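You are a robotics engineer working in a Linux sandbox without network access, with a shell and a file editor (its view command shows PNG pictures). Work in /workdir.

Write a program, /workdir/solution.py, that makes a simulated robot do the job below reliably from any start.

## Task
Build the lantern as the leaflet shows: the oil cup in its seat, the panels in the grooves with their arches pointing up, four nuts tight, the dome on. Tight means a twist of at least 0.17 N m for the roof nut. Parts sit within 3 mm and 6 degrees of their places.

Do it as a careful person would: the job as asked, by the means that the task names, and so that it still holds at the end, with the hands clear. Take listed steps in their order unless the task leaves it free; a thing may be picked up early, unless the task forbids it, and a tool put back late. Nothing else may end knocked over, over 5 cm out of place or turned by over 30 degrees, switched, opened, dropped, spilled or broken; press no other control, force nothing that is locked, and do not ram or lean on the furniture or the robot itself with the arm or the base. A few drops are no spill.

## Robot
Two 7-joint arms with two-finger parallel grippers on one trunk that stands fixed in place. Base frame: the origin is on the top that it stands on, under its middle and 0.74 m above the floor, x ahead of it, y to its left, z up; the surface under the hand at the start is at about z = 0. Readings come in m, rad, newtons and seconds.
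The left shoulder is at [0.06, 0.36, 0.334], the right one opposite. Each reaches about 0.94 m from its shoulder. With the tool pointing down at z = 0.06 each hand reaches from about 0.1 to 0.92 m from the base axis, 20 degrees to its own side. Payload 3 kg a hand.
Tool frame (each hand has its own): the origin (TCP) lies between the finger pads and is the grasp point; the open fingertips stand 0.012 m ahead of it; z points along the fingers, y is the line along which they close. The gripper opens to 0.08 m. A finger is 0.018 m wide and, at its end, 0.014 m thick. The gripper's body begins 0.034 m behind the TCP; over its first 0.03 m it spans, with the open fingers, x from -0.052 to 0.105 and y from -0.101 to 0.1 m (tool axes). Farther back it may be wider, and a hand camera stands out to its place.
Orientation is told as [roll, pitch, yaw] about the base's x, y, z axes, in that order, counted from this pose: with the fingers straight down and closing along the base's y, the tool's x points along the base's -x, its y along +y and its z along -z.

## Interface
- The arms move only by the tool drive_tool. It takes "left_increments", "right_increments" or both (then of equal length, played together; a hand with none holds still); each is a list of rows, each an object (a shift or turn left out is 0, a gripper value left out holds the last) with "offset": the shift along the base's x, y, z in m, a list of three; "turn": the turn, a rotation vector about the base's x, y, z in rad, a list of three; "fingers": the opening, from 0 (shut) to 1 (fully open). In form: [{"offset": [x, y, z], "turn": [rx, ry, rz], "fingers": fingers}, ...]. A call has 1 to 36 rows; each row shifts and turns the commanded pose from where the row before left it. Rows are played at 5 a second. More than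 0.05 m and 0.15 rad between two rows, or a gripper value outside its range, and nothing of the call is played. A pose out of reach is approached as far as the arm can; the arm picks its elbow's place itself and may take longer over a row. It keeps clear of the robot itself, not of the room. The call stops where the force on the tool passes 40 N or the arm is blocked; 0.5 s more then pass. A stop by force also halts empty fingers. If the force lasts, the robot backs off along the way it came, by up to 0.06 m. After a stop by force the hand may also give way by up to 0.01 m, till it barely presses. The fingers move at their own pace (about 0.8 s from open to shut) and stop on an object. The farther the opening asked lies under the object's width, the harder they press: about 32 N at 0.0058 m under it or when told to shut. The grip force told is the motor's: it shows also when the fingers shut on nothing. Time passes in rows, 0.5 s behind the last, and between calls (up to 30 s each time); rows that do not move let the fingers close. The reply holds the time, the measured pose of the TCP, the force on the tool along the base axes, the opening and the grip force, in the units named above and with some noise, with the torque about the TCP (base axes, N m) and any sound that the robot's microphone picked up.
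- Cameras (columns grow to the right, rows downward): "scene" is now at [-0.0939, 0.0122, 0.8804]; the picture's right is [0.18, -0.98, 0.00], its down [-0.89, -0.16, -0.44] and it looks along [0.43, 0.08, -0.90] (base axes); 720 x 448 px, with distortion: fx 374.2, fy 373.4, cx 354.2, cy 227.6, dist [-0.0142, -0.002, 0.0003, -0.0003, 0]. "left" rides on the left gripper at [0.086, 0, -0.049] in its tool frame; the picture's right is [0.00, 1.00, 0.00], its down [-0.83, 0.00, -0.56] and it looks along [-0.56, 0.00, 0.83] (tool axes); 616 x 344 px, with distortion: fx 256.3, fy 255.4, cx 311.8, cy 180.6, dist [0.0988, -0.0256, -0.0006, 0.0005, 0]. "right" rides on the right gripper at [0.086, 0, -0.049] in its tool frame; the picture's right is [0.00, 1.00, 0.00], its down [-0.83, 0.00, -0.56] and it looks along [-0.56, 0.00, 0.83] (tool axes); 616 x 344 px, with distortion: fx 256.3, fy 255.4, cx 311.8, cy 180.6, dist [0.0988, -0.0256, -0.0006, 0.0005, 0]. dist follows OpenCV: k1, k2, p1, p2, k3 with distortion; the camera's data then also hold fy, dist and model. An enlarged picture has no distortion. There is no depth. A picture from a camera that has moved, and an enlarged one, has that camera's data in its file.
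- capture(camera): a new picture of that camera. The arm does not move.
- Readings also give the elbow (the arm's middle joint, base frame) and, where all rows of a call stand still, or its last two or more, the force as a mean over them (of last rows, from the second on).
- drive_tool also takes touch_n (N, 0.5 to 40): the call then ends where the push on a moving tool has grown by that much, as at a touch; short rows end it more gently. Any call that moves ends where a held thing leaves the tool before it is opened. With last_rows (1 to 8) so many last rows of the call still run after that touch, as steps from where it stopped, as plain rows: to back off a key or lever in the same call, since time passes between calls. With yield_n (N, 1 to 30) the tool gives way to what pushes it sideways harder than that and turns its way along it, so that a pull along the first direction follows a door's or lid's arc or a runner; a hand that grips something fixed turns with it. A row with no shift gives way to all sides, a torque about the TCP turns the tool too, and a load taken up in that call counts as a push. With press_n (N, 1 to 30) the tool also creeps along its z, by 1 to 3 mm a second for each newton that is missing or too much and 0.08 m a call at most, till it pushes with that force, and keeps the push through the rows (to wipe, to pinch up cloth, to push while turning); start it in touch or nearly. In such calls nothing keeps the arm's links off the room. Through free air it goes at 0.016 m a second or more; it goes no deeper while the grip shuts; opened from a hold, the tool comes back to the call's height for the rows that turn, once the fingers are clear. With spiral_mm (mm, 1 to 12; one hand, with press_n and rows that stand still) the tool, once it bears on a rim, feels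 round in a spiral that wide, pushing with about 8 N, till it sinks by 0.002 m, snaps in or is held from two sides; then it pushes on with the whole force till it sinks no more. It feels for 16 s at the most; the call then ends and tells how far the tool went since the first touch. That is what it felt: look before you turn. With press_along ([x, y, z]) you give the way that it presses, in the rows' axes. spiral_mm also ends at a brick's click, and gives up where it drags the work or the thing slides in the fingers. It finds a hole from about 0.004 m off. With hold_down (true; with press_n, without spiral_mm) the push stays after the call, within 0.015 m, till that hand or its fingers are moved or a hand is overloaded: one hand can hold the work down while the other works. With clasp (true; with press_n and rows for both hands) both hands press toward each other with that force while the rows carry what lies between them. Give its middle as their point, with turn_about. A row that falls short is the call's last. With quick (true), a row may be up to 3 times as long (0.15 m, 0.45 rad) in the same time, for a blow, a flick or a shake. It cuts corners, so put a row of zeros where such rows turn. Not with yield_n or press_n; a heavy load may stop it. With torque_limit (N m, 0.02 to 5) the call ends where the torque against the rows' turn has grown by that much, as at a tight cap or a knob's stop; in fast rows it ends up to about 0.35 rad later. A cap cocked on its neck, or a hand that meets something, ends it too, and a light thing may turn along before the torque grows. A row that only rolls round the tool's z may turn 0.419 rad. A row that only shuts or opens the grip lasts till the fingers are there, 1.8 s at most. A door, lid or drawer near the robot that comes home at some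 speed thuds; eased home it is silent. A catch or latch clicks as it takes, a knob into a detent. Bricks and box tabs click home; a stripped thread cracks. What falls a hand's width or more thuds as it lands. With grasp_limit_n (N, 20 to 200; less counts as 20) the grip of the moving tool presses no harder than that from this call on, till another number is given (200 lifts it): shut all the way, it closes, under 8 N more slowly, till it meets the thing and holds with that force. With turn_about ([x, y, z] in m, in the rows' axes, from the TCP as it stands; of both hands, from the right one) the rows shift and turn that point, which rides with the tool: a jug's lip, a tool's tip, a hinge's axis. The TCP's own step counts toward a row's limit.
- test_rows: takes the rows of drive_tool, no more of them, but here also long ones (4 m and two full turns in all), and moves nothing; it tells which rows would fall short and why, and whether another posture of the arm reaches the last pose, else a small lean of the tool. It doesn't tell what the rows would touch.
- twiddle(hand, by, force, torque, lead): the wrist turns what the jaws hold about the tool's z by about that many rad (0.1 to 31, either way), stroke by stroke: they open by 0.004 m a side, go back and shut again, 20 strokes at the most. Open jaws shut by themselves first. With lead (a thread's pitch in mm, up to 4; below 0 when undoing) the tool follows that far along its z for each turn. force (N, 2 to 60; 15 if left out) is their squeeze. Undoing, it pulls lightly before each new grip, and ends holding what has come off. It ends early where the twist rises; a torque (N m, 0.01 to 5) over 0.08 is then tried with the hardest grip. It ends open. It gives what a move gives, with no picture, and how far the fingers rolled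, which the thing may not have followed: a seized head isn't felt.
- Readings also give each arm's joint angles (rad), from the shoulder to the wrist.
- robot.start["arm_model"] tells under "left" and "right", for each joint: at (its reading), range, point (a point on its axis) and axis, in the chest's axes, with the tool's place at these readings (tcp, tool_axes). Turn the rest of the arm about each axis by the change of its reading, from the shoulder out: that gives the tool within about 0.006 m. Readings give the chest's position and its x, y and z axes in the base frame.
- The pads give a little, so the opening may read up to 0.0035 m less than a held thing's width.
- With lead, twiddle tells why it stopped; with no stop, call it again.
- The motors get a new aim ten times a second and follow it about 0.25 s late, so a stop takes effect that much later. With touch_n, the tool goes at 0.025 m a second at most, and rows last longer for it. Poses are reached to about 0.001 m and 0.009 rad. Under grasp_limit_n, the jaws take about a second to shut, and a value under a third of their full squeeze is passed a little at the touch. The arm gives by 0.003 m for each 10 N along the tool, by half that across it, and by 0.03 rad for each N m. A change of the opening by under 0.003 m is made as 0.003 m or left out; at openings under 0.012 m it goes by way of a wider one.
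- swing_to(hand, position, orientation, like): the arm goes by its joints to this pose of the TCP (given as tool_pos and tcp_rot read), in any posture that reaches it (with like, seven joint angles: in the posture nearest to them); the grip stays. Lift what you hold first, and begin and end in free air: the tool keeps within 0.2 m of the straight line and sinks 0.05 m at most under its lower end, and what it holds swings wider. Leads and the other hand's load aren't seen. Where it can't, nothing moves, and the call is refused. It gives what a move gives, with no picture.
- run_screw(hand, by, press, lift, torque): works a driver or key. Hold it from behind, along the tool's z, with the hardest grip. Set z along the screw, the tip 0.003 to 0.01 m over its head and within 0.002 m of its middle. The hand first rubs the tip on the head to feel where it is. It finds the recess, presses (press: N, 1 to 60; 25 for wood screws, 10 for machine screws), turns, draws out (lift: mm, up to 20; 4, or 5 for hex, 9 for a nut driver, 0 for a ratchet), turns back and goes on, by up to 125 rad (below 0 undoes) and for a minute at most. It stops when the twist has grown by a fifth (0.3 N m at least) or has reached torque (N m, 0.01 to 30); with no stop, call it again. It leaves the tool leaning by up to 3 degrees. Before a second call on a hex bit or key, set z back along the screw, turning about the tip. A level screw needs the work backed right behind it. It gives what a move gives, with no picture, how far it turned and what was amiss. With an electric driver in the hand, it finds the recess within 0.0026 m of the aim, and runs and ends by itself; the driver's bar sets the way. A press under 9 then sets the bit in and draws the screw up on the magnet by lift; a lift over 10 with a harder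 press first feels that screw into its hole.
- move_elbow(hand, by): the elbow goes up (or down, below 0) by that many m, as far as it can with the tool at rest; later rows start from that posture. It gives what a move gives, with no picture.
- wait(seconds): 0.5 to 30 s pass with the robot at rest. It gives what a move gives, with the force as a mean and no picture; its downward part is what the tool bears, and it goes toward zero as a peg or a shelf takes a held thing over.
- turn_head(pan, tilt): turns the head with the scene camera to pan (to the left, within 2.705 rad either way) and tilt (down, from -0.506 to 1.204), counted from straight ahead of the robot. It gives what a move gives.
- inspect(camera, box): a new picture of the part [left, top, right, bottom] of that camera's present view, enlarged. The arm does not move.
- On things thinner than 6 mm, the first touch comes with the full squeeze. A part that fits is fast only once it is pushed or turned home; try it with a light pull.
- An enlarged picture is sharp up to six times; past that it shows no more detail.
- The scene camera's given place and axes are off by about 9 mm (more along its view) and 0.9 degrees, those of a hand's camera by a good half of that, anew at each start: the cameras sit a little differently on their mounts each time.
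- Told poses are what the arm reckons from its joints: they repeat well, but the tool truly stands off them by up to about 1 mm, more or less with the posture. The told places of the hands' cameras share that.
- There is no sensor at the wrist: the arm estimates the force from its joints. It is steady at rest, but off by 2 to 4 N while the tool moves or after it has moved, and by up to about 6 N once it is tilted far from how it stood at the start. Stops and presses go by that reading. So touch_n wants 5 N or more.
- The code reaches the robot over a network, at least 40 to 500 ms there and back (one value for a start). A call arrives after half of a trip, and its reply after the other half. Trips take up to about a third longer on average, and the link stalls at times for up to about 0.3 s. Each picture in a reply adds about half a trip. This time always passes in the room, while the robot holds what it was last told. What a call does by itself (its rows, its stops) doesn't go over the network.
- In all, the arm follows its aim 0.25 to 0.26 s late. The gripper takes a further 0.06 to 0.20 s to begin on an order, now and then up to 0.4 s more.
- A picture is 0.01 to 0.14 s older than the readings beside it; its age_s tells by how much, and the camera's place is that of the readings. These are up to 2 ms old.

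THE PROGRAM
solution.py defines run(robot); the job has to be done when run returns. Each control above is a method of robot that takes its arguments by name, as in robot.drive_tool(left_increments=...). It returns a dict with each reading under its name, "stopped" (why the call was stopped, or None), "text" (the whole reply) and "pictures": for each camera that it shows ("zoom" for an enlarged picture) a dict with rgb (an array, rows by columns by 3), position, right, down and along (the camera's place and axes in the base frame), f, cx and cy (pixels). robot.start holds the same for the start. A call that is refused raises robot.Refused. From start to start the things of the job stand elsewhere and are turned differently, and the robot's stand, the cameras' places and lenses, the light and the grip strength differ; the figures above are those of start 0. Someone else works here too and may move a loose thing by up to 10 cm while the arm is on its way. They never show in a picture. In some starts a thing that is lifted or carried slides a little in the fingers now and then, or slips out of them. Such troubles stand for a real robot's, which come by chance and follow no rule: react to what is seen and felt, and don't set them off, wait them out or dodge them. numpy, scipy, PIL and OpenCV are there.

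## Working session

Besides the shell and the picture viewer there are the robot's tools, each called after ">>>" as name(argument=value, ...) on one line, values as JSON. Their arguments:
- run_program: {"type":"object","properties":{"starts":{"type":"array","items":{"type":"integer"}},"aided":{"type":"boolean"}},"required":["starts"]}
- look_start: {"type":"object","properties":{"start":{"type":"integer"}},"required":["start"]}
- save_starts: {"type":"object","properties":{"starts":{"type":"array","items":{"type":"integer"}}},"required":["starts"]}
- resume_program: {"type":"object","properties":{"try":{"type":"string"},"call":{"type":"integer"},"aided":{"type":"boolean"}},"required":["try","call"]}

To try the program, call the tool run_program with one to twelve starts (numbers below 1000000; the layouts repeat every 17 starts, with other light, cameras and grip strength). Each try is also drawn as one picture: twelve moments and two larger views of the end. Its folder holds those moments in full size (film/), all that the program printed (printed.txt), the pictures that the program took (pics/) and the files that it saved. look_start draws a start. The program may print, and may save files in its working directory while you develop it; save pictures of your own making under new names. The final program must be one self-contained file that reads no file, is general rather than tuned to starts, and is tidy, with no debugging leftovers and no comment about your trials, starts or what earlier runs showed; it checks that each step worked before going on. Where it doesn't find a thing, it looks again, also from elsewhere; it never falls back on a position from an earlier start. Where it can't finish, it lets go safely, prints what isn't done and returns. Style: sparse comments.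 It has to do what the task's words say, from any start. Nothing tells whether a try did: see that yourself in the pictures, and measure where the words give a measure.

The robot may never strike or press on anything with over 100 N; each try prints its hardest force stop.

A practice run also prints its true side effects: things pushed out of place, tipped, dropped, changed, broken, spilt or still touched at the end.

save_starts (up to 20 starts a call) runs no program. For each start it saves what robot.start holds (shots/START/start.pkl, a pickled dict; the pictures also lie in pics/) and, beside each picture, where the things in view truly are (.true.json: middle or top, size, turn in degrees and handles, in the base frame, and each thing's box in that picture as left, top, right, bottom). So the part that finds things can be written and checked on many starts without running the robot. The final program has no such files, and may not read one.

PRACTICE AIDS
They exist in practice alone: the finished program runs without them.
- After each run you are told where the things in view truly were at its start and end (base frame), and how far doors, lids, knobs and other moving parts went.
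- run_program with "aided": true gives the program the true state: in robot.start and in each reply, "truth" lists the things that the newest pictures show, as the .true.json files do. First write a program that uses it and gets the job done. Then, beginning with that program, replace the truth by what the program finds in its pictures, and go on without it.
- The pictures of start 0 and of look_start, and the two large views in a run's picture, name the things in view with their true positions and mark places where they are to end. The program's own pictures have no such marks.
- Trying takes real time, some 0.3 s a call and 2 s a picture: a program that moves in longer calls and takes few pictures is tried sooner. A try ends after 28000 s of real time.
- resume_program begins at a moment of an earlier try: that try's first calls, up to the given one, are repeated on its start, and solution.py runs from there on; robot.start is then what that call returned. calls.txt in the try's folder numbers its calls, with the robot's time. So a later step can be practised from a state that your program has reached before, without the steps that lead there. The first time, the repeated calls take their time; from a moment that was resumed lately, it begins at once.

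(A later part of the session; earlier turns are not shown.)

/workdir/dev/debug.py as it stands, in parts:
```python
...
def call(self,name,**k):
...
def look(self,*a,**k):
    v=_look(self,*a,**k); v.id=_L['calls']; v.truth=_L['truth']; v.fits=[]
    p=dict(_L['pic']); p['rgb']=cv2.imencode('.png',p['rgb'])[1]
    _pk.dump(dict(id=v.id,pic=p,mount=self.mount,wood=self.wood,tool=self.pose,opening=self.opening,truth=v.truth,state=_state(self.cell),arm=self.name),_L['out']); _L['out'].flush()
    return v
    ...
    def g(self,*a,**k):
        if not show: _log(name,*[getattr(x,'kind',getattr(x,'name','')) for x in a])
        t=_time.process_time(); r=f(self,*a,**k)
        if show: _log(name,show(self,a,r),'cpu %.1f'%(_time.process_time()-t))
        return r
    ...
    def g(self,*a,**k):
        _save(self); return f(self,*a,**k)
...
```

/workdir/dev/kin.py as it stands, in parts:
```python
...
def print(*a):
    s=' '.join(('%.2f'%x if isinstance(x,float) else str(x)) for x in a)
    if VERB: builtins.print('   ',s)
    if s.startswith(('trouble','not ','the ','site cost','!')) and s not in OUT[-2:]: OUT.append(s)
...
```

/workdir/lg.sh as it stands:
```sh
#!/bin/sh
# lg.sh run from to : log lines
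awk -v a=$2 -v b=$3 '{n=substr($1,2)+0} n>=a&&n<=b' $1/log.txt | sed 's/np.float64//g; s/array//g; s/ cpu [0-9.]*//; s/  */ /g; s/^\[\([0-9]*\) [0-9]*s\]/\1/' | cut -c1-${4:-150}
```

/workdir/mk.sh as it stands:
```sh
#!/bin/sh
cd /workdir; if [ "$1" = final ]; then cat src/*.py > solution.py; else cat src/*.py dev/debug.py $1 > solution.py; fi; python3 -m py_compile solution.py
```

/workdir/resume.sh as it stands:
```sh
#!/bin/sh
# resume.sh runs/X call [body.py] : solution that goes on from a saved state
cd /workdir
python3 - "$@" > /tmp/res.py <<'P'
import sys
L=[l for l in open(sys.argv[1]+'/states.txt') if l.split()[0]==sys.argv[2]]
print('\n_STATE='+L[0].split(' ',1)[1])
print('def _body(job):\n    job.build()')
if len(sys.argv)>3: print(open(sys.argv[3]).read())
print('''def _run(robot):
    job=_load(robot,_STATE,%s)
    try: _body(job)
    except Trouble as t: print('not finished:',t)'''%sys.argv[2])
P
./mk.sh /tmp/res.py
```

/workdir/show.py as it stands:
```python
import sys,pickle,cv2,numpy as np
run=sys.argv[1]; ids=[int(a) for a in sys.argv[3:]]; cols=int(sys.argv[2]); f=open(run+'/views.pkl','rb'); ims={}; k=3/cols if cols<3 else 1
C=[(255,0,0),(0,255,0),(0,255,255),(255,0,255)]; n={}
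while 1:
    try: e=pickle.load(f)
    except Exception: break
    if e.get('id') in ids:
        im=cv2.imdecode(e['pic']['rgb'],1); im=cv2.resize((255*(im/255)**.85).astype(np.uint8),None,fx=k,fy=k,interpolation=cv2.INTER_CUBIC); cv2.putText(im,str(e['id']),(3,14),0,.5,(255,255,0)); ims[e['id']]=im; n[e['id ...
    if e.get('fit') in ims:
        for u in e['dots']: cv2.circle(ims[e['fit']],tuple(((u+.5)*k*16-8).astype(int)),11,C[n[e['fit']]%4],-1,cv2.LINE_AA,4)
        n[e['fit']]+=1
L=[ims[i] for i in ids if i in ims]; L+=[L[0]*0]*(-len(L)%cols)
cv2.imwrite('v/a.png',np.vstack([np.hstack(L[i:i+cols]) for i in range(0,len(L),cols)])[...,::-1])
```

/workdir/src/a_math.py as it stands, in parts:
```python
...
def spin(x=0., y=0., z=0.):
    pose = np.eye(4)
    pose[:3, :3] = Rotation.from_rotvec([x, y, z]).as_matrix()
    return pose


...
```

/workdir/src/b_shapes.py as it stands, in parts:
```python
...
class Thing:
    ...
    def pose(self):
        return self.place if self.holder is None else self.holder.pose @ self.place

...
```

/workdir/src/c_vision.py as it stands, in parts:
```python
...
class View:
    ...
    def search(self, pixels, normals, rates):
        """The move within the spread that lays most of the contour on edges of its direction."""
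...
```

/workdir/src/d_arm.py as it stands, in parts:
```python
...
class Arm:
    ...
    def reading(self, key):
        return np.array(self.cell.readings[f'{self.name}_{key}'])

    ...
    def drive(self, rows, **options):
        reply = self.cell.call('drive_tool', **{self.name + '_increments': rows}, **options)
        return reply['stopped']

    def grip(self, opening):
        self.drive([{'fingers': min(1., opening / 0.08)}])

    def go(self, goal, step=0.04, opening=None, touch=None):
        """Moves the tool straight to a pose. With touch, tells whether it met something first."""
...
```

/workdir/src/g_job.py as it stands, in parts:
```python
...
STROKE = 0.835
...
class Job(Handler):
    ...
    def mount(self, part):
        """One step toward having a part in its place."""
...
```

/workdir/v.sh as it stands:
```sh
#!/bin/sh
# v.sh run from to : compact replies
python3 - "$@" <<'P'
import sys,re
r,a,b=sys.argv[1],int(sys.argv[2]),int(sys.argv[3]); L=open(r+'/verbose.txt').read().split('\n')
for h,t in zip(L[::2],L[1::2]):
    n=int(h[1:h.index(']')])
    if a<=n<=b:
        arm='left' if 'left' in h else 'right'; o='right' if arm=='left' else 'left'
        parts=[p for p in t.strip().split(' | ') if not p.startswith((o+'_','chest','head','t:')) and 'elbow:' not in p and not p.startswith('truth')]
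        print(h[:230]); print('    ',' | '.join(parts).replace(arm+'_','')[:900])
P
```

```bash
cd /workdir; ./lg.sh runs/037_start53 455 580 150 | grep -v "twiddle None\|nut\* 0.[0-9]* mv \[ *-*0\. *-*0\. " | tail -32; ./v.sh runs/037_start53 472 484 | cut -c1-330
```

```text
456 insert left nut 
457 fit v457 nut* 0.60 mv [-0. -0.6 0. ] [-0. -0. 0.] err [ 0.3 -0.9 0.4] 0.0 tilt 0.2/0
457 fit v457 nut* 0.59 mv [ 0.1 -0.6 0. ] [-0. -0. 0.] err [ 0.5 -0.9 0.5] 0.0 tilt 0.2/0
457 fit v457 nut* 0.41 mv [ 1.2 0.1 -0. ] [-0. -0. 0.] err [ 1.5 -0.2 -14.7] 0.0 tilt 0.2/0
457 fit v457 base 0.65 mv [ 0.5 -0.5 0. ] [ 0. 0. -0.1] err [ 1.8 -0.1 0. ] 0.0 tilt 0.0/0
459 fit v459 nut* 0.69 mv [0. 0.6 0. ] [ 0. -0. -0.] err [0.7 0.5 0.6] 0.0 tilt 0.3/0
459 fit v459 nut* 0.69 mv [-0.3 0.2 0. ] [ 0. -0. -0.] err [0.3 0.1 0.2] 0.0 tilt 0.3/0
459 fit v459 nut* 0.21 mv [-0.2 -0.1 -0. ] [-0. -0. -0.] err [ 0.4 -0.2 -6.5] 0.0 tilt 0.3/0
459 fit v459 base 0.65 mv [-0.1 0.4 0. ] [0. 0. 0.2] err [1.7 0.3 0. ] 0.2 tilt 0.0/0
460 fit v460 nut* 0.65 mv [-0.1 -0.2 -0. ] [ 0. -0. -0.] err [ 0.6 0.4 -0.4] 0.0 tilt 0.4/0
460 fit v460 roof 0.51 mv [-0.2 0. 0. ] [ 0. 0. -0.3] err [ 0.5 -0.5 -0. ] -0.1 tilt 0.0/0
465 ## nut left [0.4 0.2 6.7] [-2.1 0.9 4.3]
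466 ## nut felt [ 0.8 -0.1 3.2] [-3.4 1. 5. ]
466 screw left nut 
570 release left nut base 
574 fit v574 base 0.55 mv [-1.6 -2.3 -0. ] [ 0. 0. -2.6] err [ 0.1 -0.9 0. ] -0.4 tilt 0.0/0
574 fit v574 nut 0.71 mv [0.3 0.4 0. ] [0. 0. 0.] err [-0.1 -1. -0.3] 0.0 tilt 0.0/0
574 fit v574 nut 0.37 mv [ 0.2 0.1 -6.2] [0. 0. 0.] err [-0.2 -1.3 0.5] 0.0 tilt 0.0/0
574 return_to nut
574 approach nut 
576 fit v576 base 0.57 mv [0.4 0.6 0. ] [ 0. 0. -0.] err [ 0.5 -0.3 0. ] -0.4 tilt 0.0/0
578 fit v578 nut 0.54 mv [-0.8 -0.3 0. ] [ 0. 0. -0.] err [-0.5 -0.7 -0.3] 0.0 tilt 0.0/0
[472] drive_tool {'left_increments': '30 rows sum [0 0 0] [0. 0. 0.] [0.39, 0, 0.39, 0, 0.39, 0]'} 
     tool_pos: [0.4277, 0.036, 0.1244] | tcp_rot: [0.005, -0.005, 2.564] | contact_force: [-4.1, 0.2, 1.0] | wrist_torque: [-0.21, -0.13, -0.01] | opening: 0.0245 | grasp_force: 22.1 | joint angles: [0.319, 0.218, 0.384, 2.429, -0.154, 0.518, -2.889] | left joints allow a turn about the tool's z of: [1.396, -5.236]
[473] drive_tool {'left_increments': '30 rows sum [0 0 0] [0. 0. 0.] [0.39, 0, 0.39, 0, 0.39, 0]'} 
     tool_pos: [0.4274, 0.0361, 0.1237] | tcp_rot: [0.005, 0.0, 2.564] | contact_force: [-2.0, -0.5, -0.2] | wrist_torque: [0.02, -0.16, 0.13] | opening: 0.0245 | grasp_force: 22.0 | joint angles: [0.346, 0.216, 0.36, 2.435, -0.145, 0.506, -2.896] | left joints allow a turn about the tool's z of: [1.396, -5.236]
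[474] drive_tool {'left_increments': '30 rows sum [0 0 0] [0. 0. 0.] [0.39, 0, 0.39, 0, 0.39, 0]'} 
     tool_pos: [0.4276, 0.0361, 0.1247] | tcp_rot: [0.007, -0.003, 2.569] | contact_force: [-1.1, 0.4, 0.1] | wrist_torque: [0.03, -0.15, 0.2] | opening: 0.0243 | grasp_force: 21.6 | joint angles: [0.353, 0.213, 0.353, 2.431, -0.133, 0.517, -2.899] | left joints allow a turn about the tool's z of: [1.396, -5.236]
[475] drive_tool {'left_increments': '1 rows sum [0 0 0] [0. 0. 0.] [0.3875]'} 
     tool_pos: [0.4273, 0.0361, 0.1237] | tcp_rot: [0.007, -0.005, 2.569] | contact_force: [-1.0, 0.0, 0.4] | mean force: [-0.93, 0.32, 0.7] | wrist_torque: [0.16, -0.15, 0.2] | opening: 0.0314 | grasp_force: 0.1 | joint angles: [0.353, 0.216, 0.353, 2.431, -0.134, 0.513, -2.899] | left joints allow a turn about the tool's z of:
[476] drive_tool {'left_increments': '13 rows sum [ 0.71 -0.19  3.8 ] [ 0.52 -0.19 96.2 ] []'} 
     tool_pos: [0.4291, 0.0362, 0.1286] | tcp_rot: [-0.005, 0.0, -2.033] | contact_force: [-2.4, 1.0, 0.9] | wrist_torque: [-0.16, -0.16, -0.03] | opening: 0.0314 | grasp_force: 0.1 | joint angles: [0.552, 0.195, 0.161, 2.428, -0.061, 0.525, -1.271] | left joints allow a turn about the tool's z of: [2.443, -3.491]
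[477] twiddle {'hand': 'left', 'by': 1.67, 'lead': 1, 'torque': 0.26, 'force': 40} 
     tool_pos: [0.4283, 0.036, 0.1281] | tcp_rot: [0.002, -0.004, 2.573] | contact_force: [-0.9, 0.5, 0.0] | mean force: [-1.28, 0.3, 0.1] | wrist_torque: [-0.05, -0.13, 0.18] | opening: 0.0382 | grasp_force: 0.0 | joint angles: [0.187, 0.223, 0.511, 2.426, -0.209, 0.532, -2.841] | fingers rolled: 1.676 | strokes: 2
[478] drive_tool {'left_increments': '1 rows sum [0 0 0] [0. 0. 0.] [0.3875]'} 
     tool_pos: [0.4282, 0.037, 0.1279] | tcp_rot: [0.002, -0.004, 2.573] | contact_force: [-1.9, 0.3, 0.7] | mean force: [-1.66, 0.33, 0.52] | wrist_torque: [0.0, -0.27, 0.2] | opening: 0.0312 | grasp_force: 0.2 | joint angles: [0.185, 0.222, 0.511, 2.429, -0.209, 0.532, -2.843] | left joints allow a turn about the tool's z of: 
[479] drive_tool {'left_increments': '13 rows sum [-0.19 -1.09 -0.4 ] [ 0.19 -0.21 95.97] []'} 
     tool_pos: [0.429, 0.0347, 0.1281] | tcp_rot: [-0.002, -0.002, -2.033] | contact_force: [-0.6, 0.8, -0.6] | wrist_torque: [-0.08, -0.12, 0.07] | opening: 0.0312 | grasp_force: 0.1 | joint angles: [0.408, 0.206, 0.3, 2.426, -0.117, 0.524, -1.229] | left joints allow a turn about the tool's z of: [2.967, -3.491]
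[480] twiddle {'hand': 'left', 'by': 1.67, 'lead': 1, 'torque': 0.26, 'force': 40} 
     tool_pos: [0.4283, 0.0363, 0.1278] | tcp_rot: [0.004, 0.002, 2.578] | contact_force: [0.7, 0.0, -0.8] | mean force: [0.18, 0.03, -0.57] | wrist_torque: [-0.05, -0.05, 0.23] | opening: 0.0382 | grasp_force: 0.1 | joint angles: [0.065, 0.241, 0.627, 2.428, -0.274, 0.531, -2.791] | fingers rolled: 1.676 | strokes: 2
[481] drive_tool {'left_increments': '1 rows sum [0 0 0] [0. 0. 0.] [0.3875]'} 
     tool_pos: [0.4283, 0.0362, 0.1278] | tcp_rot: [0.004, 0.002, 2.578] | contact_force: [0.8, 0.1, -0.7] | mean force: [0.73, 0.05, -0.77] | wrist_torque: [-0.05, -0.03, 0.23] | opening: 0.0312 | grasp_force: 0.1 | joint angles: [0.065, 0.241, 0.627, 2.428, -0.274, 0.531, -2.791] | left joints allow a turn about the tool's z o
[482] drive_tool {'left_increments': '13 rows sum [-0.29 -0.29 -0.3 ] [ 0.21  0.19 95.68] []'} 
     tool_pos: [0.4287, 0.0359, 0.1279] | tcp_rot: [-0.003, -0.002, -2.031] | contact_force: [-0.2, 2.0, 0.4] | wrist_torque: [-0.23, -0.12, 0.18] | opening: 0.0312 | grasp_force: 0.0 | joint angles: [0.307, 0.211, 0.396, 2.428, -0.159, 0.527, -1.197] | left joints allow a turn about the tool's z of: [2.967, -3.491]
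[483] twiddle {'hand': 'left', 'by': 1.67, 'lead': 1, 'torque': 0.26, 'force': 40} 
     tool_pos: [0.4278, 0.0359, 0.1276] | tcp_rot: [0.003, 0.0, 2.578] | contact_force: [-2.0, 0.9, 0.8] | mean force: [-1.95, 0.85, 0.81] | wrist_torque: [-0.15, -0.13, -0.11] | opening: 0.0382 | grasp_force: 0.0 | joint angles: [-0.017, 0.26, 0.705, 2.424, -0.323, 0.541, -2.756] | fingers rolled: 1.676 | strokes: 2
[484] drive_tool {'left_increments': '1 rows sum [0 0 0] [0. 0. 0.] [0.3875]'} 
     tool_pos: [0.4278, 0.0359, 0.1276] | tcp_rot: [0.003, 0.0, 2.578] | contact_force: [-1.7, 0.9, 0.9] | mean force: [-1.88, 0.87, 0.86] | wrist_torque: [-0.14, -0.1, -0.11] | opening: 0.0312 | grasp_force: 0.0 | joint angles: [-0.017, 0.26, 0.705, 2.424, -0.323, 0.541, -2.756] | left joints allow a turn about the tool's z of:
```

```bash
cd /workdir; for r in runs/03[2347]_start*; do python3 - $r <<'E'
import sys,re,numpy as np
r=sys.argv[1]; L=open(r+'/verbose.txt').read().split('\n'); g={'left':[],'right':[]}; T=[];n=0
for h,t in zip(L[::2],L[1::2]):
    arm='left' if 'left' in h else 'right'
    if '30 rows' in h and '0.39' in h: g[arm].append(float(re.search(arm+r'_grasp_force: ([\d.]+)',t)[1]))
    if 'twiddle' in h:
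        n+=1
        if 'twist' in t or n==32: T.append(arm[0]+str(n)); n=0
if T: print(r[5:],{k:round(np.mean(v)) for k,v in g.items() if v},T)
E
done; grep -A1 "^\[[0-9]*\] twiddle" runs/037_start53/verbose.txt | grep -v "^\[\|^--" | sed 's/.*joints allow[^|]*|//; s/.*head pan[^|]*|//' | cut -c1-200 | sed 's/[0-9]\.[0-9]*/N/g' | sort | uniq -c | sort -rn | head
```

```text
032_start3 {'left': 42, 'right': 43} ['r5', 'l5', 'l8']
032_start4 {'left': 33, 'right': 33} ['l6', 'l5', 'r7', 'r5']
033_start2 {'left': 41, 'right': 41} ['r4', 'l5', 'l4']
034_start0 {'left': 32, 'right': 32} ['l5', 'l5', 'r5', 'r5']
034_start1 {'left': 24, 'right': 24} ['l18', 'l17', 'l27', 'l32', 'l2']
034_start14 {'left': 39, 'right': 39} ['r6', 'r5', 'l5', 'l5']
034_start15 {'left': 37, 'right': 37} ['r5', 'l5', 'r5', 'r5']
037_start52 {'left': 40, 'right': 40} ['l5', 'l5', 'l4', 'r4']
037_start53 {'left': 22, 'right': 22} ['l32', 'l32', 'l32', 'l26', 'l32', 'r21', 'r14']
037_start54 {'left': 39, 'right': 39} ['r5', 'l6', 'l5', 'r23']
037_start55 {'left': 25, 'right': 25} ['r5', 'l5', 'r5', 'l6']
037_start57 {'left': 44} ['l5', 'l5', 'l5', 'l4', 'r1']
037_start59 {'left': 31, 'right': 31} ['r5', 'l5', 'l5', 'r4']
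    165  fingers rolled: N | strokes: 2
     19  fingers rolled: N | strokes: 3
      4  fingers rolled: N | strokes: 2 | stopped: the twist at the wrist rose to the torque asked for
      1  fingers rolled: N | strokes: 0 | stopped: the jaws are shut, and hold nothing
```

```bash
cd /workdir; cut -d' ' -f1 runs/037_start53/states.txt | tr '\n' ' '; cat > /tmp/b.py <<'E'
def _body(job):
    def yaw(arm):
        v=arm.look(); u=min([u for u in v.truth if u['name']=='roof nut'],key=lambda u:norm(arm.pose[:2,3]-u['centre'][:2]))
        b=[u for u in v.truth if u['name']=='lantern base']
        return u['yaw'],u['centre'][2],b and b[0]['yaw']
    def tz(arm):
        z=[]
        for _ in range(6): job.cell.call('wait',seconds=0.5); z.append(arm.reading('wrist_torque')[2])
        return np.round(z,2)
    def tighten(arm,end):
        print('not t start',yaw(arm))
        for opts in [dict(torque=.1,force=15)]*8+[dict(torque=.17,force=15)]*2+[dict(torque=.2,force=15)]*2+[dict(torque=.2,force=40)]*2+[dict(torque=.26,force=15)]*2+[dict(torque=.26,force=40)]*2:
            arm.grip(0.031); arm.go(end @ spin(z=-2 * STROKE))
            r=job.cell.call('twiddle', hand=arm.name, by=2 * STROKE, lead=1, **opts)
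            print('not t',opts,r['text'][r['text'].index('fingers rolled'):].replace('\n',' '),yaw(arm))
        for _ in range(3):
            arm.grip(0.031); arm.go(end @ spin(z=-STROKE)); a=tz(arm); arm.grip(0)
            arm.drive([{'turn':[0,0,-0.04]}]*8); b=tz(arm); arm.grip(0.031); c=tz(arm)
            print('not t',a,b,c,yaw(arm))
        return True
    job.tighten=tighten
    job.mount([p for p in job.parts if p.holder is not job.base][0])
E
```

```text
46 46 46 66 88 109 129 148 148 167 189 214 240 265 291 315 341 367 393 418 445 574 683 792 904 996 1015 1036 1057 1076 1096 1229 1257 1333 1348 1369 1373 1393 1397 1417 1421 1441 1445 1464 1468 1488 1494 1514 1518 1538 1543 1563 1570 1590 1594 1613 
```

```bash
cd /workdir; ./resume.sh runs/037_start53 445 /tmp/b.py
```

```text
(no output)
```

>>> resume_program(try="037_start53", call=445, aided=true)

```text
start 53: the program ran to its end; ended at 1145 s after 178 calls; force stops 0; side effects: none; picture: runs/038_start53/film.png
truly, at the start (base frame, m): lantern base middle [0.37, 0.021, 0.009], turned -120.0 degrees; oil cup middle [0.232, 0.004, 0.013], turned -139.0 degrees; lantern roof middle [0.147, -0.131, 0.009], turned 147.0 degrees; grooved post middle [0.207, 0.276, 0.064], turned -87.0 degrees; pierced panel middle [0.399, 0.226, 0.052], turned -101.0 degrees; grooved post middle [0.21, 0.224, 0.064], turned -87.0 degrees; pierced panel middle [0.438, 0.219, 0.052], turned -101.0 degrees; grooved post middle [0.213, 0.172, 0.064], turned -87.0 degrees; pierced panel middle [0.478, 0.211, 0.052], turned -101.0 degrees; grooved post middle [0.215, 0.12, 0.064], turned -87.0 degrees; pierced panel middle [0.517, 0.203, 0.052], turned -101.0 degrees; lantern dome middle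 [0.261, -0.355, 0.039], turned 115.0 degrees; roof nut middle [0.439, -0.155, 0.012], turned -175.0 degrees; roof nut middle [0.375, -0.227, 0.012], turned 148.0 degrees; roof nut middle [0.25, -0.445, 0.012], turned -139.0 degrees; roof nut middle [0.259, -0.171, 0.012], turned -44.0 degrees
truly, at the end (base frame, m): lantern base middle [0.37, 0.021, 0.009], turned -120.0 degrees; lantern roof middle [0.371, 0.022, 0.114], turned 150.0 degrees; grooved post middle [0.355, 0.078, 0.06], turned -120.0 degrees; pierced panel middle [0.391, 0.057, 0.059], turned -30.0 degrees; grooved post middle [0.385, -0.035, 0.06], turned 60.0 degrees; pierced panel middle [0.406, 0.001, 0.059], turned -119.0 degrees; grooved post middle [0.426, 0.036, 0.06], turned 146.0 degrees; pierced panel middle [0.335, 0.042, 0.059], turned 61.0 degrees; grooved post middle [0.314, 0.006, 0.06], turned -30.0 degrees; pierced panel middle [0.35, -0.015, 0.059], turned 150.0 degrees; lantern dome middle [0.261, -0.355, 0.039], turned 115.0 degrees; roof nut middle [0.46, -0.137, 0.017], turned 90.0 degrees; roof nut middle [0.426, 0.036, 0.125], turned -161.0 degrees; roof nut middle [0.402, 0.439, 0.017], turned -30.0 degrees; panel rack middle [0.46, 0.215, 0.011], turned -102.0 degrees; post rack middle [0.211, 0.198, 0.008], turned -87.0 degrees
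: 15} fingers rolled: 1.518 strokes: 3 stopped: the twist at the wrist rose to the torque asked for (-137.0, 0.126, -120.0)
[495] not t {'torque': 0.1, 'force': 15} fingers rolled: 0.035 strokes: 2 stopped: the twist at the wrist rose to the torque asked for (-147.0, 0.125, -120.0)
[499] not t {'torque': 0.1, 'force': 15} fingers rolled: 0.035 strokes: 2 stopped: the twist at the wrist rose to the torque asked for (-147.0, 0.125, -120.0)
[503] not t {'torque': 0.1, 'force': 15} fingers rolled: 0.017 strokes: 2 stopped: the twist at the wrist rose to the torque asked for (-151.0, 0.125, -120.0)
[507] not t {'torque': 0.1, 'force': 15} fingers rolled: 0.035 strokes: 2 stopped: the twist at the wrist rose to the torque asked for (-148.0, 0.125, -120.0)
[511] not t {'torque': 0.17, 'force': 15} fingers rolled: 0.035 strokes: 2 stopped: the twist at the wrist rose to the torque asked for (-149.0, 0.125, -120.0)
[515] not t {'torque': 0.17, 'force': 15} fingers rolled: 0.035 strokes: 2 stopped: the twist at the wrist rose to the torque asked for (-150.0, 0.125, -120.0)
[519] not t {'torque': 0.2, 'force': 15} fingers rolled: 0.14 strokes: 2 stopped: the twist at the wrist rose to the torque asked for (-152.0, 0.125, -120.0)
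[523] not t {'torque': 0.2, 'force': 15} fingers rolled: 0.942 strokes: 2 stopped: the twist at the wrist rose to the torque asked for (-153.0, 0.125, -120.0)
[527] not t {'torque': 0.2, 'force': 40} fingers rolled: 0.14 strokes: 2 stopped: the twist at the wrist rose to the torque asked for (-153.0, 0.125, -120.0)
[531] not t {'torque': 0.2, 'force': 40} fingers rolled: 0.035 strokes: 2 stopped: the twist at the wrist rose to the torque asked for (-153.0, 0.125, -120.0)
[535] not t {'torque': 0.26, 'force': 15} fingers rolled: 1.676 strokes: 2 (-156.0, 0.125, -120.0)
[539] not t {'torque': 0.26, 'force': 15} fingers rolled: 1.676 strokes: 2 (-157.0, 0.125, -120.0)
[543] not t {'torque': 0.26, 'force': 40} fingers rolled: 1.676 strokes: 2 (-159.0, 0.125, -120.0)
[547] not t {'torque': 0.26, 'force': 40} fingers rolled: 1.676 strokes: 2 (-160.0, 0.125, -120.0)
[571] not t [0.11 0.11 0.11 0.1  0.11 0.11] [0.21 0.22 0.17 0.18 0.19 0.19] [0.11 0.1  0.1  0.11 0.11 0.11] (-160.0, 0.125, -120.0)
[595] not t [0.07 0.08 0.08 0.07 0.07 0.07] [0.25 0.22 0.22 0.21 0.2  0.2 ] [0.2 0.2 0.2 0.2 0.2 0.2] (-160.0, 0.125, -120.0)
[619] not t [0.11 0.1  0.11 0.1  0.1  0.11] [0.21 0.19 0.18 0.18 0.17 0.16] [0.08 0.08 0.08 0.07 0.08 0.08] (-161.0, 0.125, -120.0)
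```

```bash
cd /workdir; ./lg.sh runs/037_start52 405 417 150 | tail -8; ./v.sh runs/037_start52 413 418 | cut -c1-260;  ./lg.sh runs/037_start53 904 930 150 | grep -v "nut\* 0.[0-9]* mv \[ *-*0\. *-*0\. " ; ./v.sh runs/037_start53 924 934 | cut -c1-260; python3 show.py runs/037_start53 2 918 920 921 996
```

```text
408 fit v408 panel 0.88 mv [-0.5 -0.5 -5.6] [ 0. 0. -0.] err [-1.4 0.9 0.9] 0.5 tilt 0.0/0
408 fit v408 panel 0.44 mv [0.4 0.5 3.6] [ 0. 0. -0.] err [-0.5 1.9 18.1] 0.5 tilt 0.0/0
408 choose ('roof', 0.42, 'left', ([ 0.48, 0.25, 0.21, 2.46, -0.12, 0.44, 0.78]), 'pinch 0 tilt 0')
408 approach roof 
411 fit v411 roof 0.74 mv [-1.8 -0.7 -0. ] [0. 0. 0.] err [-0.2 0.9 0. ] 0.5 tilt 0.0/0
413 fit v413 roof 0.75 mv [ 0.2 -0.2 0. ] [ 0. 0. -0.] err [0. 0.7 0. ] 0.4 tilt 0.0/0
413 take roof 
416 STOP drive_tool stopped in row 1 (left hand): the force on the tool passed its limit at 40 N (the readings are from after the stop); the commanded
[414] drive_tool {'left_increments': '1 rows sum [ 0.01 -0.38 -5.86] [-0.   -0.11  0.08] []'} 
     tool_pos: [0.424, 0.0478, 0.0343] | tcp_rot: [-0.001, 0.002, -0.011] | contact_force: [-2.2, -0.8, 0.9] | wrist_torque: [0.05, -0.16, -0.05] | opening: 0.0741 | grasp_force: 0.1 | joint angles: [0.539, 0.433, 0.136, 2.429, -0.195, 0.286, 0.84] | left join
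[415] drive_tool {'left_increments': '4 rows sum [  0.01  -0.08 -14.8 ] [ 0.06 -0.12  0.08] []', 'touch_n': 7} 
     tool_pos: [0.4242, 0.0481, 0.0194] | tcp_rot: [-0.001, 0.002, -0.011] | contact_force: [-1.5, -0.1, 2.6] | wrist_torque: [-0.06, -0.3, 0.01] | opening: 0.0741 | grasp_force: 0.1 | joint angles: [0.553, 0.476, 0.119, 2.417, -0.209, 0.257, 0.85] | left join
[416] drive_tool {'left_increments': '1 rows sum [0 0 0] [0. 0. 0.] [0.0]'} 
     tool_pos: [0.4238, 0.0485, 0.0199] | tcp_rot: [0.002, 0.002, -0.011] | contact_force: [-3.2, 0.0, 4.8] | mean force: [-1.85, 0.28, 4.25] | wrist_torque: [-0.7, -0.25, -0.25] | opening: 0.0537 | grasp_force: 40.4 | joint angles: [0.557, 0.475, 0.117, 2.419
[417] drive_tool {'left_increments': '2 rows sum [0. 0. 4.] [0. 0. 0.] []'} 
     tool_pos: [0.4235, 0.0479, 0.0226] | tcp_rot: [0.002, 0.002, -0.011] | contact_force: [-2.1, 0.1, -3.6] | wrist_torque: [-0.19, -0.17, -0.15] | opening: 0.0537 | grasp_force: 40.2 | joint angles: [0.555, 0.466, 0.119, 2.421, -0.208, 0.265, 0.852] | left j
[418] drive_tool {'left_increments': '4 rows sum [ 0.  0. 16.] [0. 0. 0.] []'} 
     tool_pos: [0.4239, 0.0484, 0.0392] | tcp_rot: [0.002, 0.002, -0.011] | contact_force: [-2.1, -0.7, -3.1] | wrist_torque: [-0.21, -0.18, -0.24] | opening: 0.0537 | grasp_force: 39.7 | joint angles: [0.539, 0.417, 0.138, 2.435, -0.192, 0.3, 0.838] | left jo
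904 fit v904 base 0.53 mv [ 0.2 2.3 -0. ] [ 0. 0. -0.3] err [-0.5 -1.2 0. ] 0.5 tilt 0.0/0
904 fit v904 nut 0.78 mv [ 0.2 -0. 0. ] [ 0. 0. -0.] err [-0.3 0.1 -0.3] 0.0 tilt 0.0/0
904 fit v904 nut 0.79 mv [ 0.1 0.1 -6.7] [ 0. 0. -0.] err [-0.3 0.3 -0. ] 0.0 tilt 0.0/0
904 choose ('nut', 1.13, 'left', ([ 0.25, 0.57, 0.35, 2. , -0.32, 0.63, 0.55]), 'pinch 0 tilt 0')
904 approach nut 
907 fit v907 nut 0.70 mv [-1.8 0.5 0. ] [0. 0. 0.] err [-0.9 1. -0.3] 0.0 tilt 0.0/0
909 fit v909 nut 0.56 mv [-0. 0.1 0. ] [0. 0. 0.] err [-0.9 1.1 -0.3] 0.0 tilt 0.0/0
909 take nut 
917 insert left nut 
918 fit v918 nut* 0.50 mv [-0.3 1.5 0. ] [ 0. -0. -0.] err [-0.1 3. 2.7] 0.0 tilt 0.3/0
918 fit v918 nut* 0.55 mv [-0.1 -0.1 0. ] [ 0. 0. -0.] err [0.1 1.5 1.1] 0.0 tilt 0.3/0
918 fit v918 nut* 0.25 mv [-0.1 -0. 0. ] [ 0. -0. -0.] err [ 0.1 1.5 -7.3] 0.0 tilt 0.3/0
918 fit v918 base 0.67 mv [-0.1 -0.2 0. ] [0. 0. 0.5] err [-0.7 -1.4 0. ] 1.0 tilt 0.0/0
920 fit v920 nut* 0.61 mv [-0.6 0.7 0. ] [0. 0. 0.] err [-2.2 1.8 2.6] 0.0 tilt 0.3/0
920 fit v920 nut* 0.60 mv [0.2 0.1 0. ] [0. 0. 0.] err [-1.4 1.3 1.6] 0.0 tilt 0.3/0
920 fit v920 nut* 0.30 mv [-0. -0.2 -0. ] [-0. 0. 0.] err [-1.6 1. -6.1] 0.0 tilt 0.3/0
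920 fit v920 base 0.62 mv [ 0. -0.2 0. ] [0. 0. 0.1] err [-0.7 -1.5 0. ] 1.0 tilt 0.0/0
921 fit v921 nut* 0.49 mv [-0.5 0.4 0. ] [0. 0. 0.] err [-2.7 2.2 2.6] 0.0 tilt 0.3/0
921 fit v921 roof 0.67 mv [-0.3 0. 0. ] [0. 0. 0.1] err [ 0.1 -0. -0. ] 0.5 tilt 0.0/0
926 ## nut left [-3.9 -1.3 11.1] [-1.9 0.6 6.3]
927 ## nut felt [-2.3 6.9 9.2] [-5.6 -4.1 8.3]
[924] drive_tool {'left_increments': '1 rows sum [ 0.23 -0.61 -3.3 ] [-0.31  0.04 -0.36] []'} 
     tool_pos: [0.3819, -0.0383, 0.1354] | tcp_rot: [-0.002, -0.003, -0.538] | contact_force: [-0.1, 1.5, 0.3] | wrist_torque: [-0.09, -0.06, 0.1] | opening: 0.0243 | grasp_force: 21.8 | joint angles: [0.805, 0.222, 0.084, 2.361, -0.033, 0.555, 0.375] | left j
[925] drive_tool {'left_increments': '4 rows sum [ 0.43  0.49 -7.1 ] [0.18 0.08 0.15] []', 'touch_n': 6} 
     tool_pos: [0.3823, -0.0385, 0.1352] | tcp_rot: [-0.002, -0.003, -0.538] | contact_force: [-0.5, 1.6, 1.1] | wrist_torque: [-0.12, -0.1, 0.12] | opening: 0.0243 | grasp_force: 22.1 | joint angles: [0.803, 0.223, 0.084, 2.36, -0.033, 0.555, 0.377] | left jo
[926] drive_tool {'left_increments': '12 rows sum [0 0 0] [  0.     0.   -95.68] []', 'turn_about': [-0.003, 0.002, -0.016], 'press_n': 5, 'press_along': [0, 0, -1]} 
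     tool_pos: [0.3784, -0.0391, 0.1354] | tcp_rot: [0.002, 0.0, -2.206] | contact_force: [-1.9, 0.6, 6.3] | wrist_torque: [-0.02, -0.13, 0.07] | opening: 0.0243 | grasp_force: 21.5 | joint angles: [0.56, 0.232, 0.326, 2.363, -0.14, 0.56, -1.21] | left joints 
[927] drive_tool {'left_increments': '3 rows sum [0 0 0] [0. 0. 0.] []', 'press_n': 8, 'press_along': [0, 0, -1], 'spiral_mm': 4} 
     tool_pos: [0.38, -0.0309, 0.1335] | tcp_rot: [-0.003, -0.007, -2.215] | contact_force: [-5.6, -4.1, 8.3] | mean force: [-1.69, 1.44, 7.45] | wrist_torque: [-0.42, -0.4, 0.03] | opening: 0.0243 | grasp_force: 21.7 | joint angles: [0.532, 0.227, 0.34, 2.381
[928] drive_tool {'left_increments': '12 rows sum [0 0 0] [ 0.    0.   95.68] []', 'turn_about': [0.002, 0.002, -0.016]} 
     tool_pos: [0.3844, -0.0286, 0.1299] | tcp_rot: [-0.012, 0.002, -0.551] | contact_force: [-5.5, -2.8, 4.2] | wrist_torque: [-0.33, -0.32, -0.04] | opening: 0.0245 | grasp_force: 21.9 | joint angles: [0.737, 0.223, 0.133, 2.381, -0.033, 0.536, 0.34] | left 
[929] drive_tool {'left_increments': '1 rows sum [0. 0. 2.] [0. 0. 0.] []'} 
     tool_pos: [0.3845, -0.028, 0.13] | tcp_rot: [-0.014, 0.002, -0.548] | contact_force: [-3.6, -2.5, -3.5] | wrist_torque: [-0.25, -0.38, -0.05] | opening: 0.0243 | grasp_force: 21.4 | joint angles: [0.735, 0.223, 0.133, 2.382, -0.031, 0.538, 0.344] | left j
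[930] drive_tool {'left_increments': '5 rows sum [ 0.   0.  13.4] [0. 0. 0.] []', 'touch_n': 12} 
     tool_pos: [0.3859, -0.0265, 0.1457] | tcp_rot: [-0.008, -0.004, -0.538] | contact_force: [-1.5, 1.3, -0.6] | wrist_torque: [-0.23, -0.2, -0.15] | opening: 0.0245 | grasp_force: 22.2 | joint angles: [0.735, 0.185, 0.131, 2.384, -0.031, 0.569, 0.353] | left
[931] drive_tool {'left_increments': '1 rows sum [ -3.57 -11.31  -0.4 ] [ 0.5  -0.04  0.15] []'} 
     tool_pos: [0.382, -0.0382, 0.1452] | tcp_rot: [0.0, 0.001, -0.537] | contact_force: [-2.4, 2.5, -0.6] | wrist_torque: [-0.19, -0.19, 0.1] | opening: 0.0245 | grasp_force: 22.2 | joint angles: [0.752, 0.202, 0.134, 2.356, -0.047, 0.586, 0.386] | left joint
[934] drive_tool {'left_increments': '1 rows sum [ 9.82  2.14 -3.9 ] [-0.04 -0.06  6.19] []'} 
     tool_pos: [0.3919, -0.0366, 0.1414] | tcp_rot: [0.0, 0.002, -0.426] | contact_force: [-3.1, 0.8, -0.9] | wrist_torque: [-0.1, -0.32, 0.09] | opening: 0.0245 | grasp_force: 22.2 | joint angles: [0.754, 0.223, 0.117, 2.339, -0.045, 0.583, 0.48] | left joint
```

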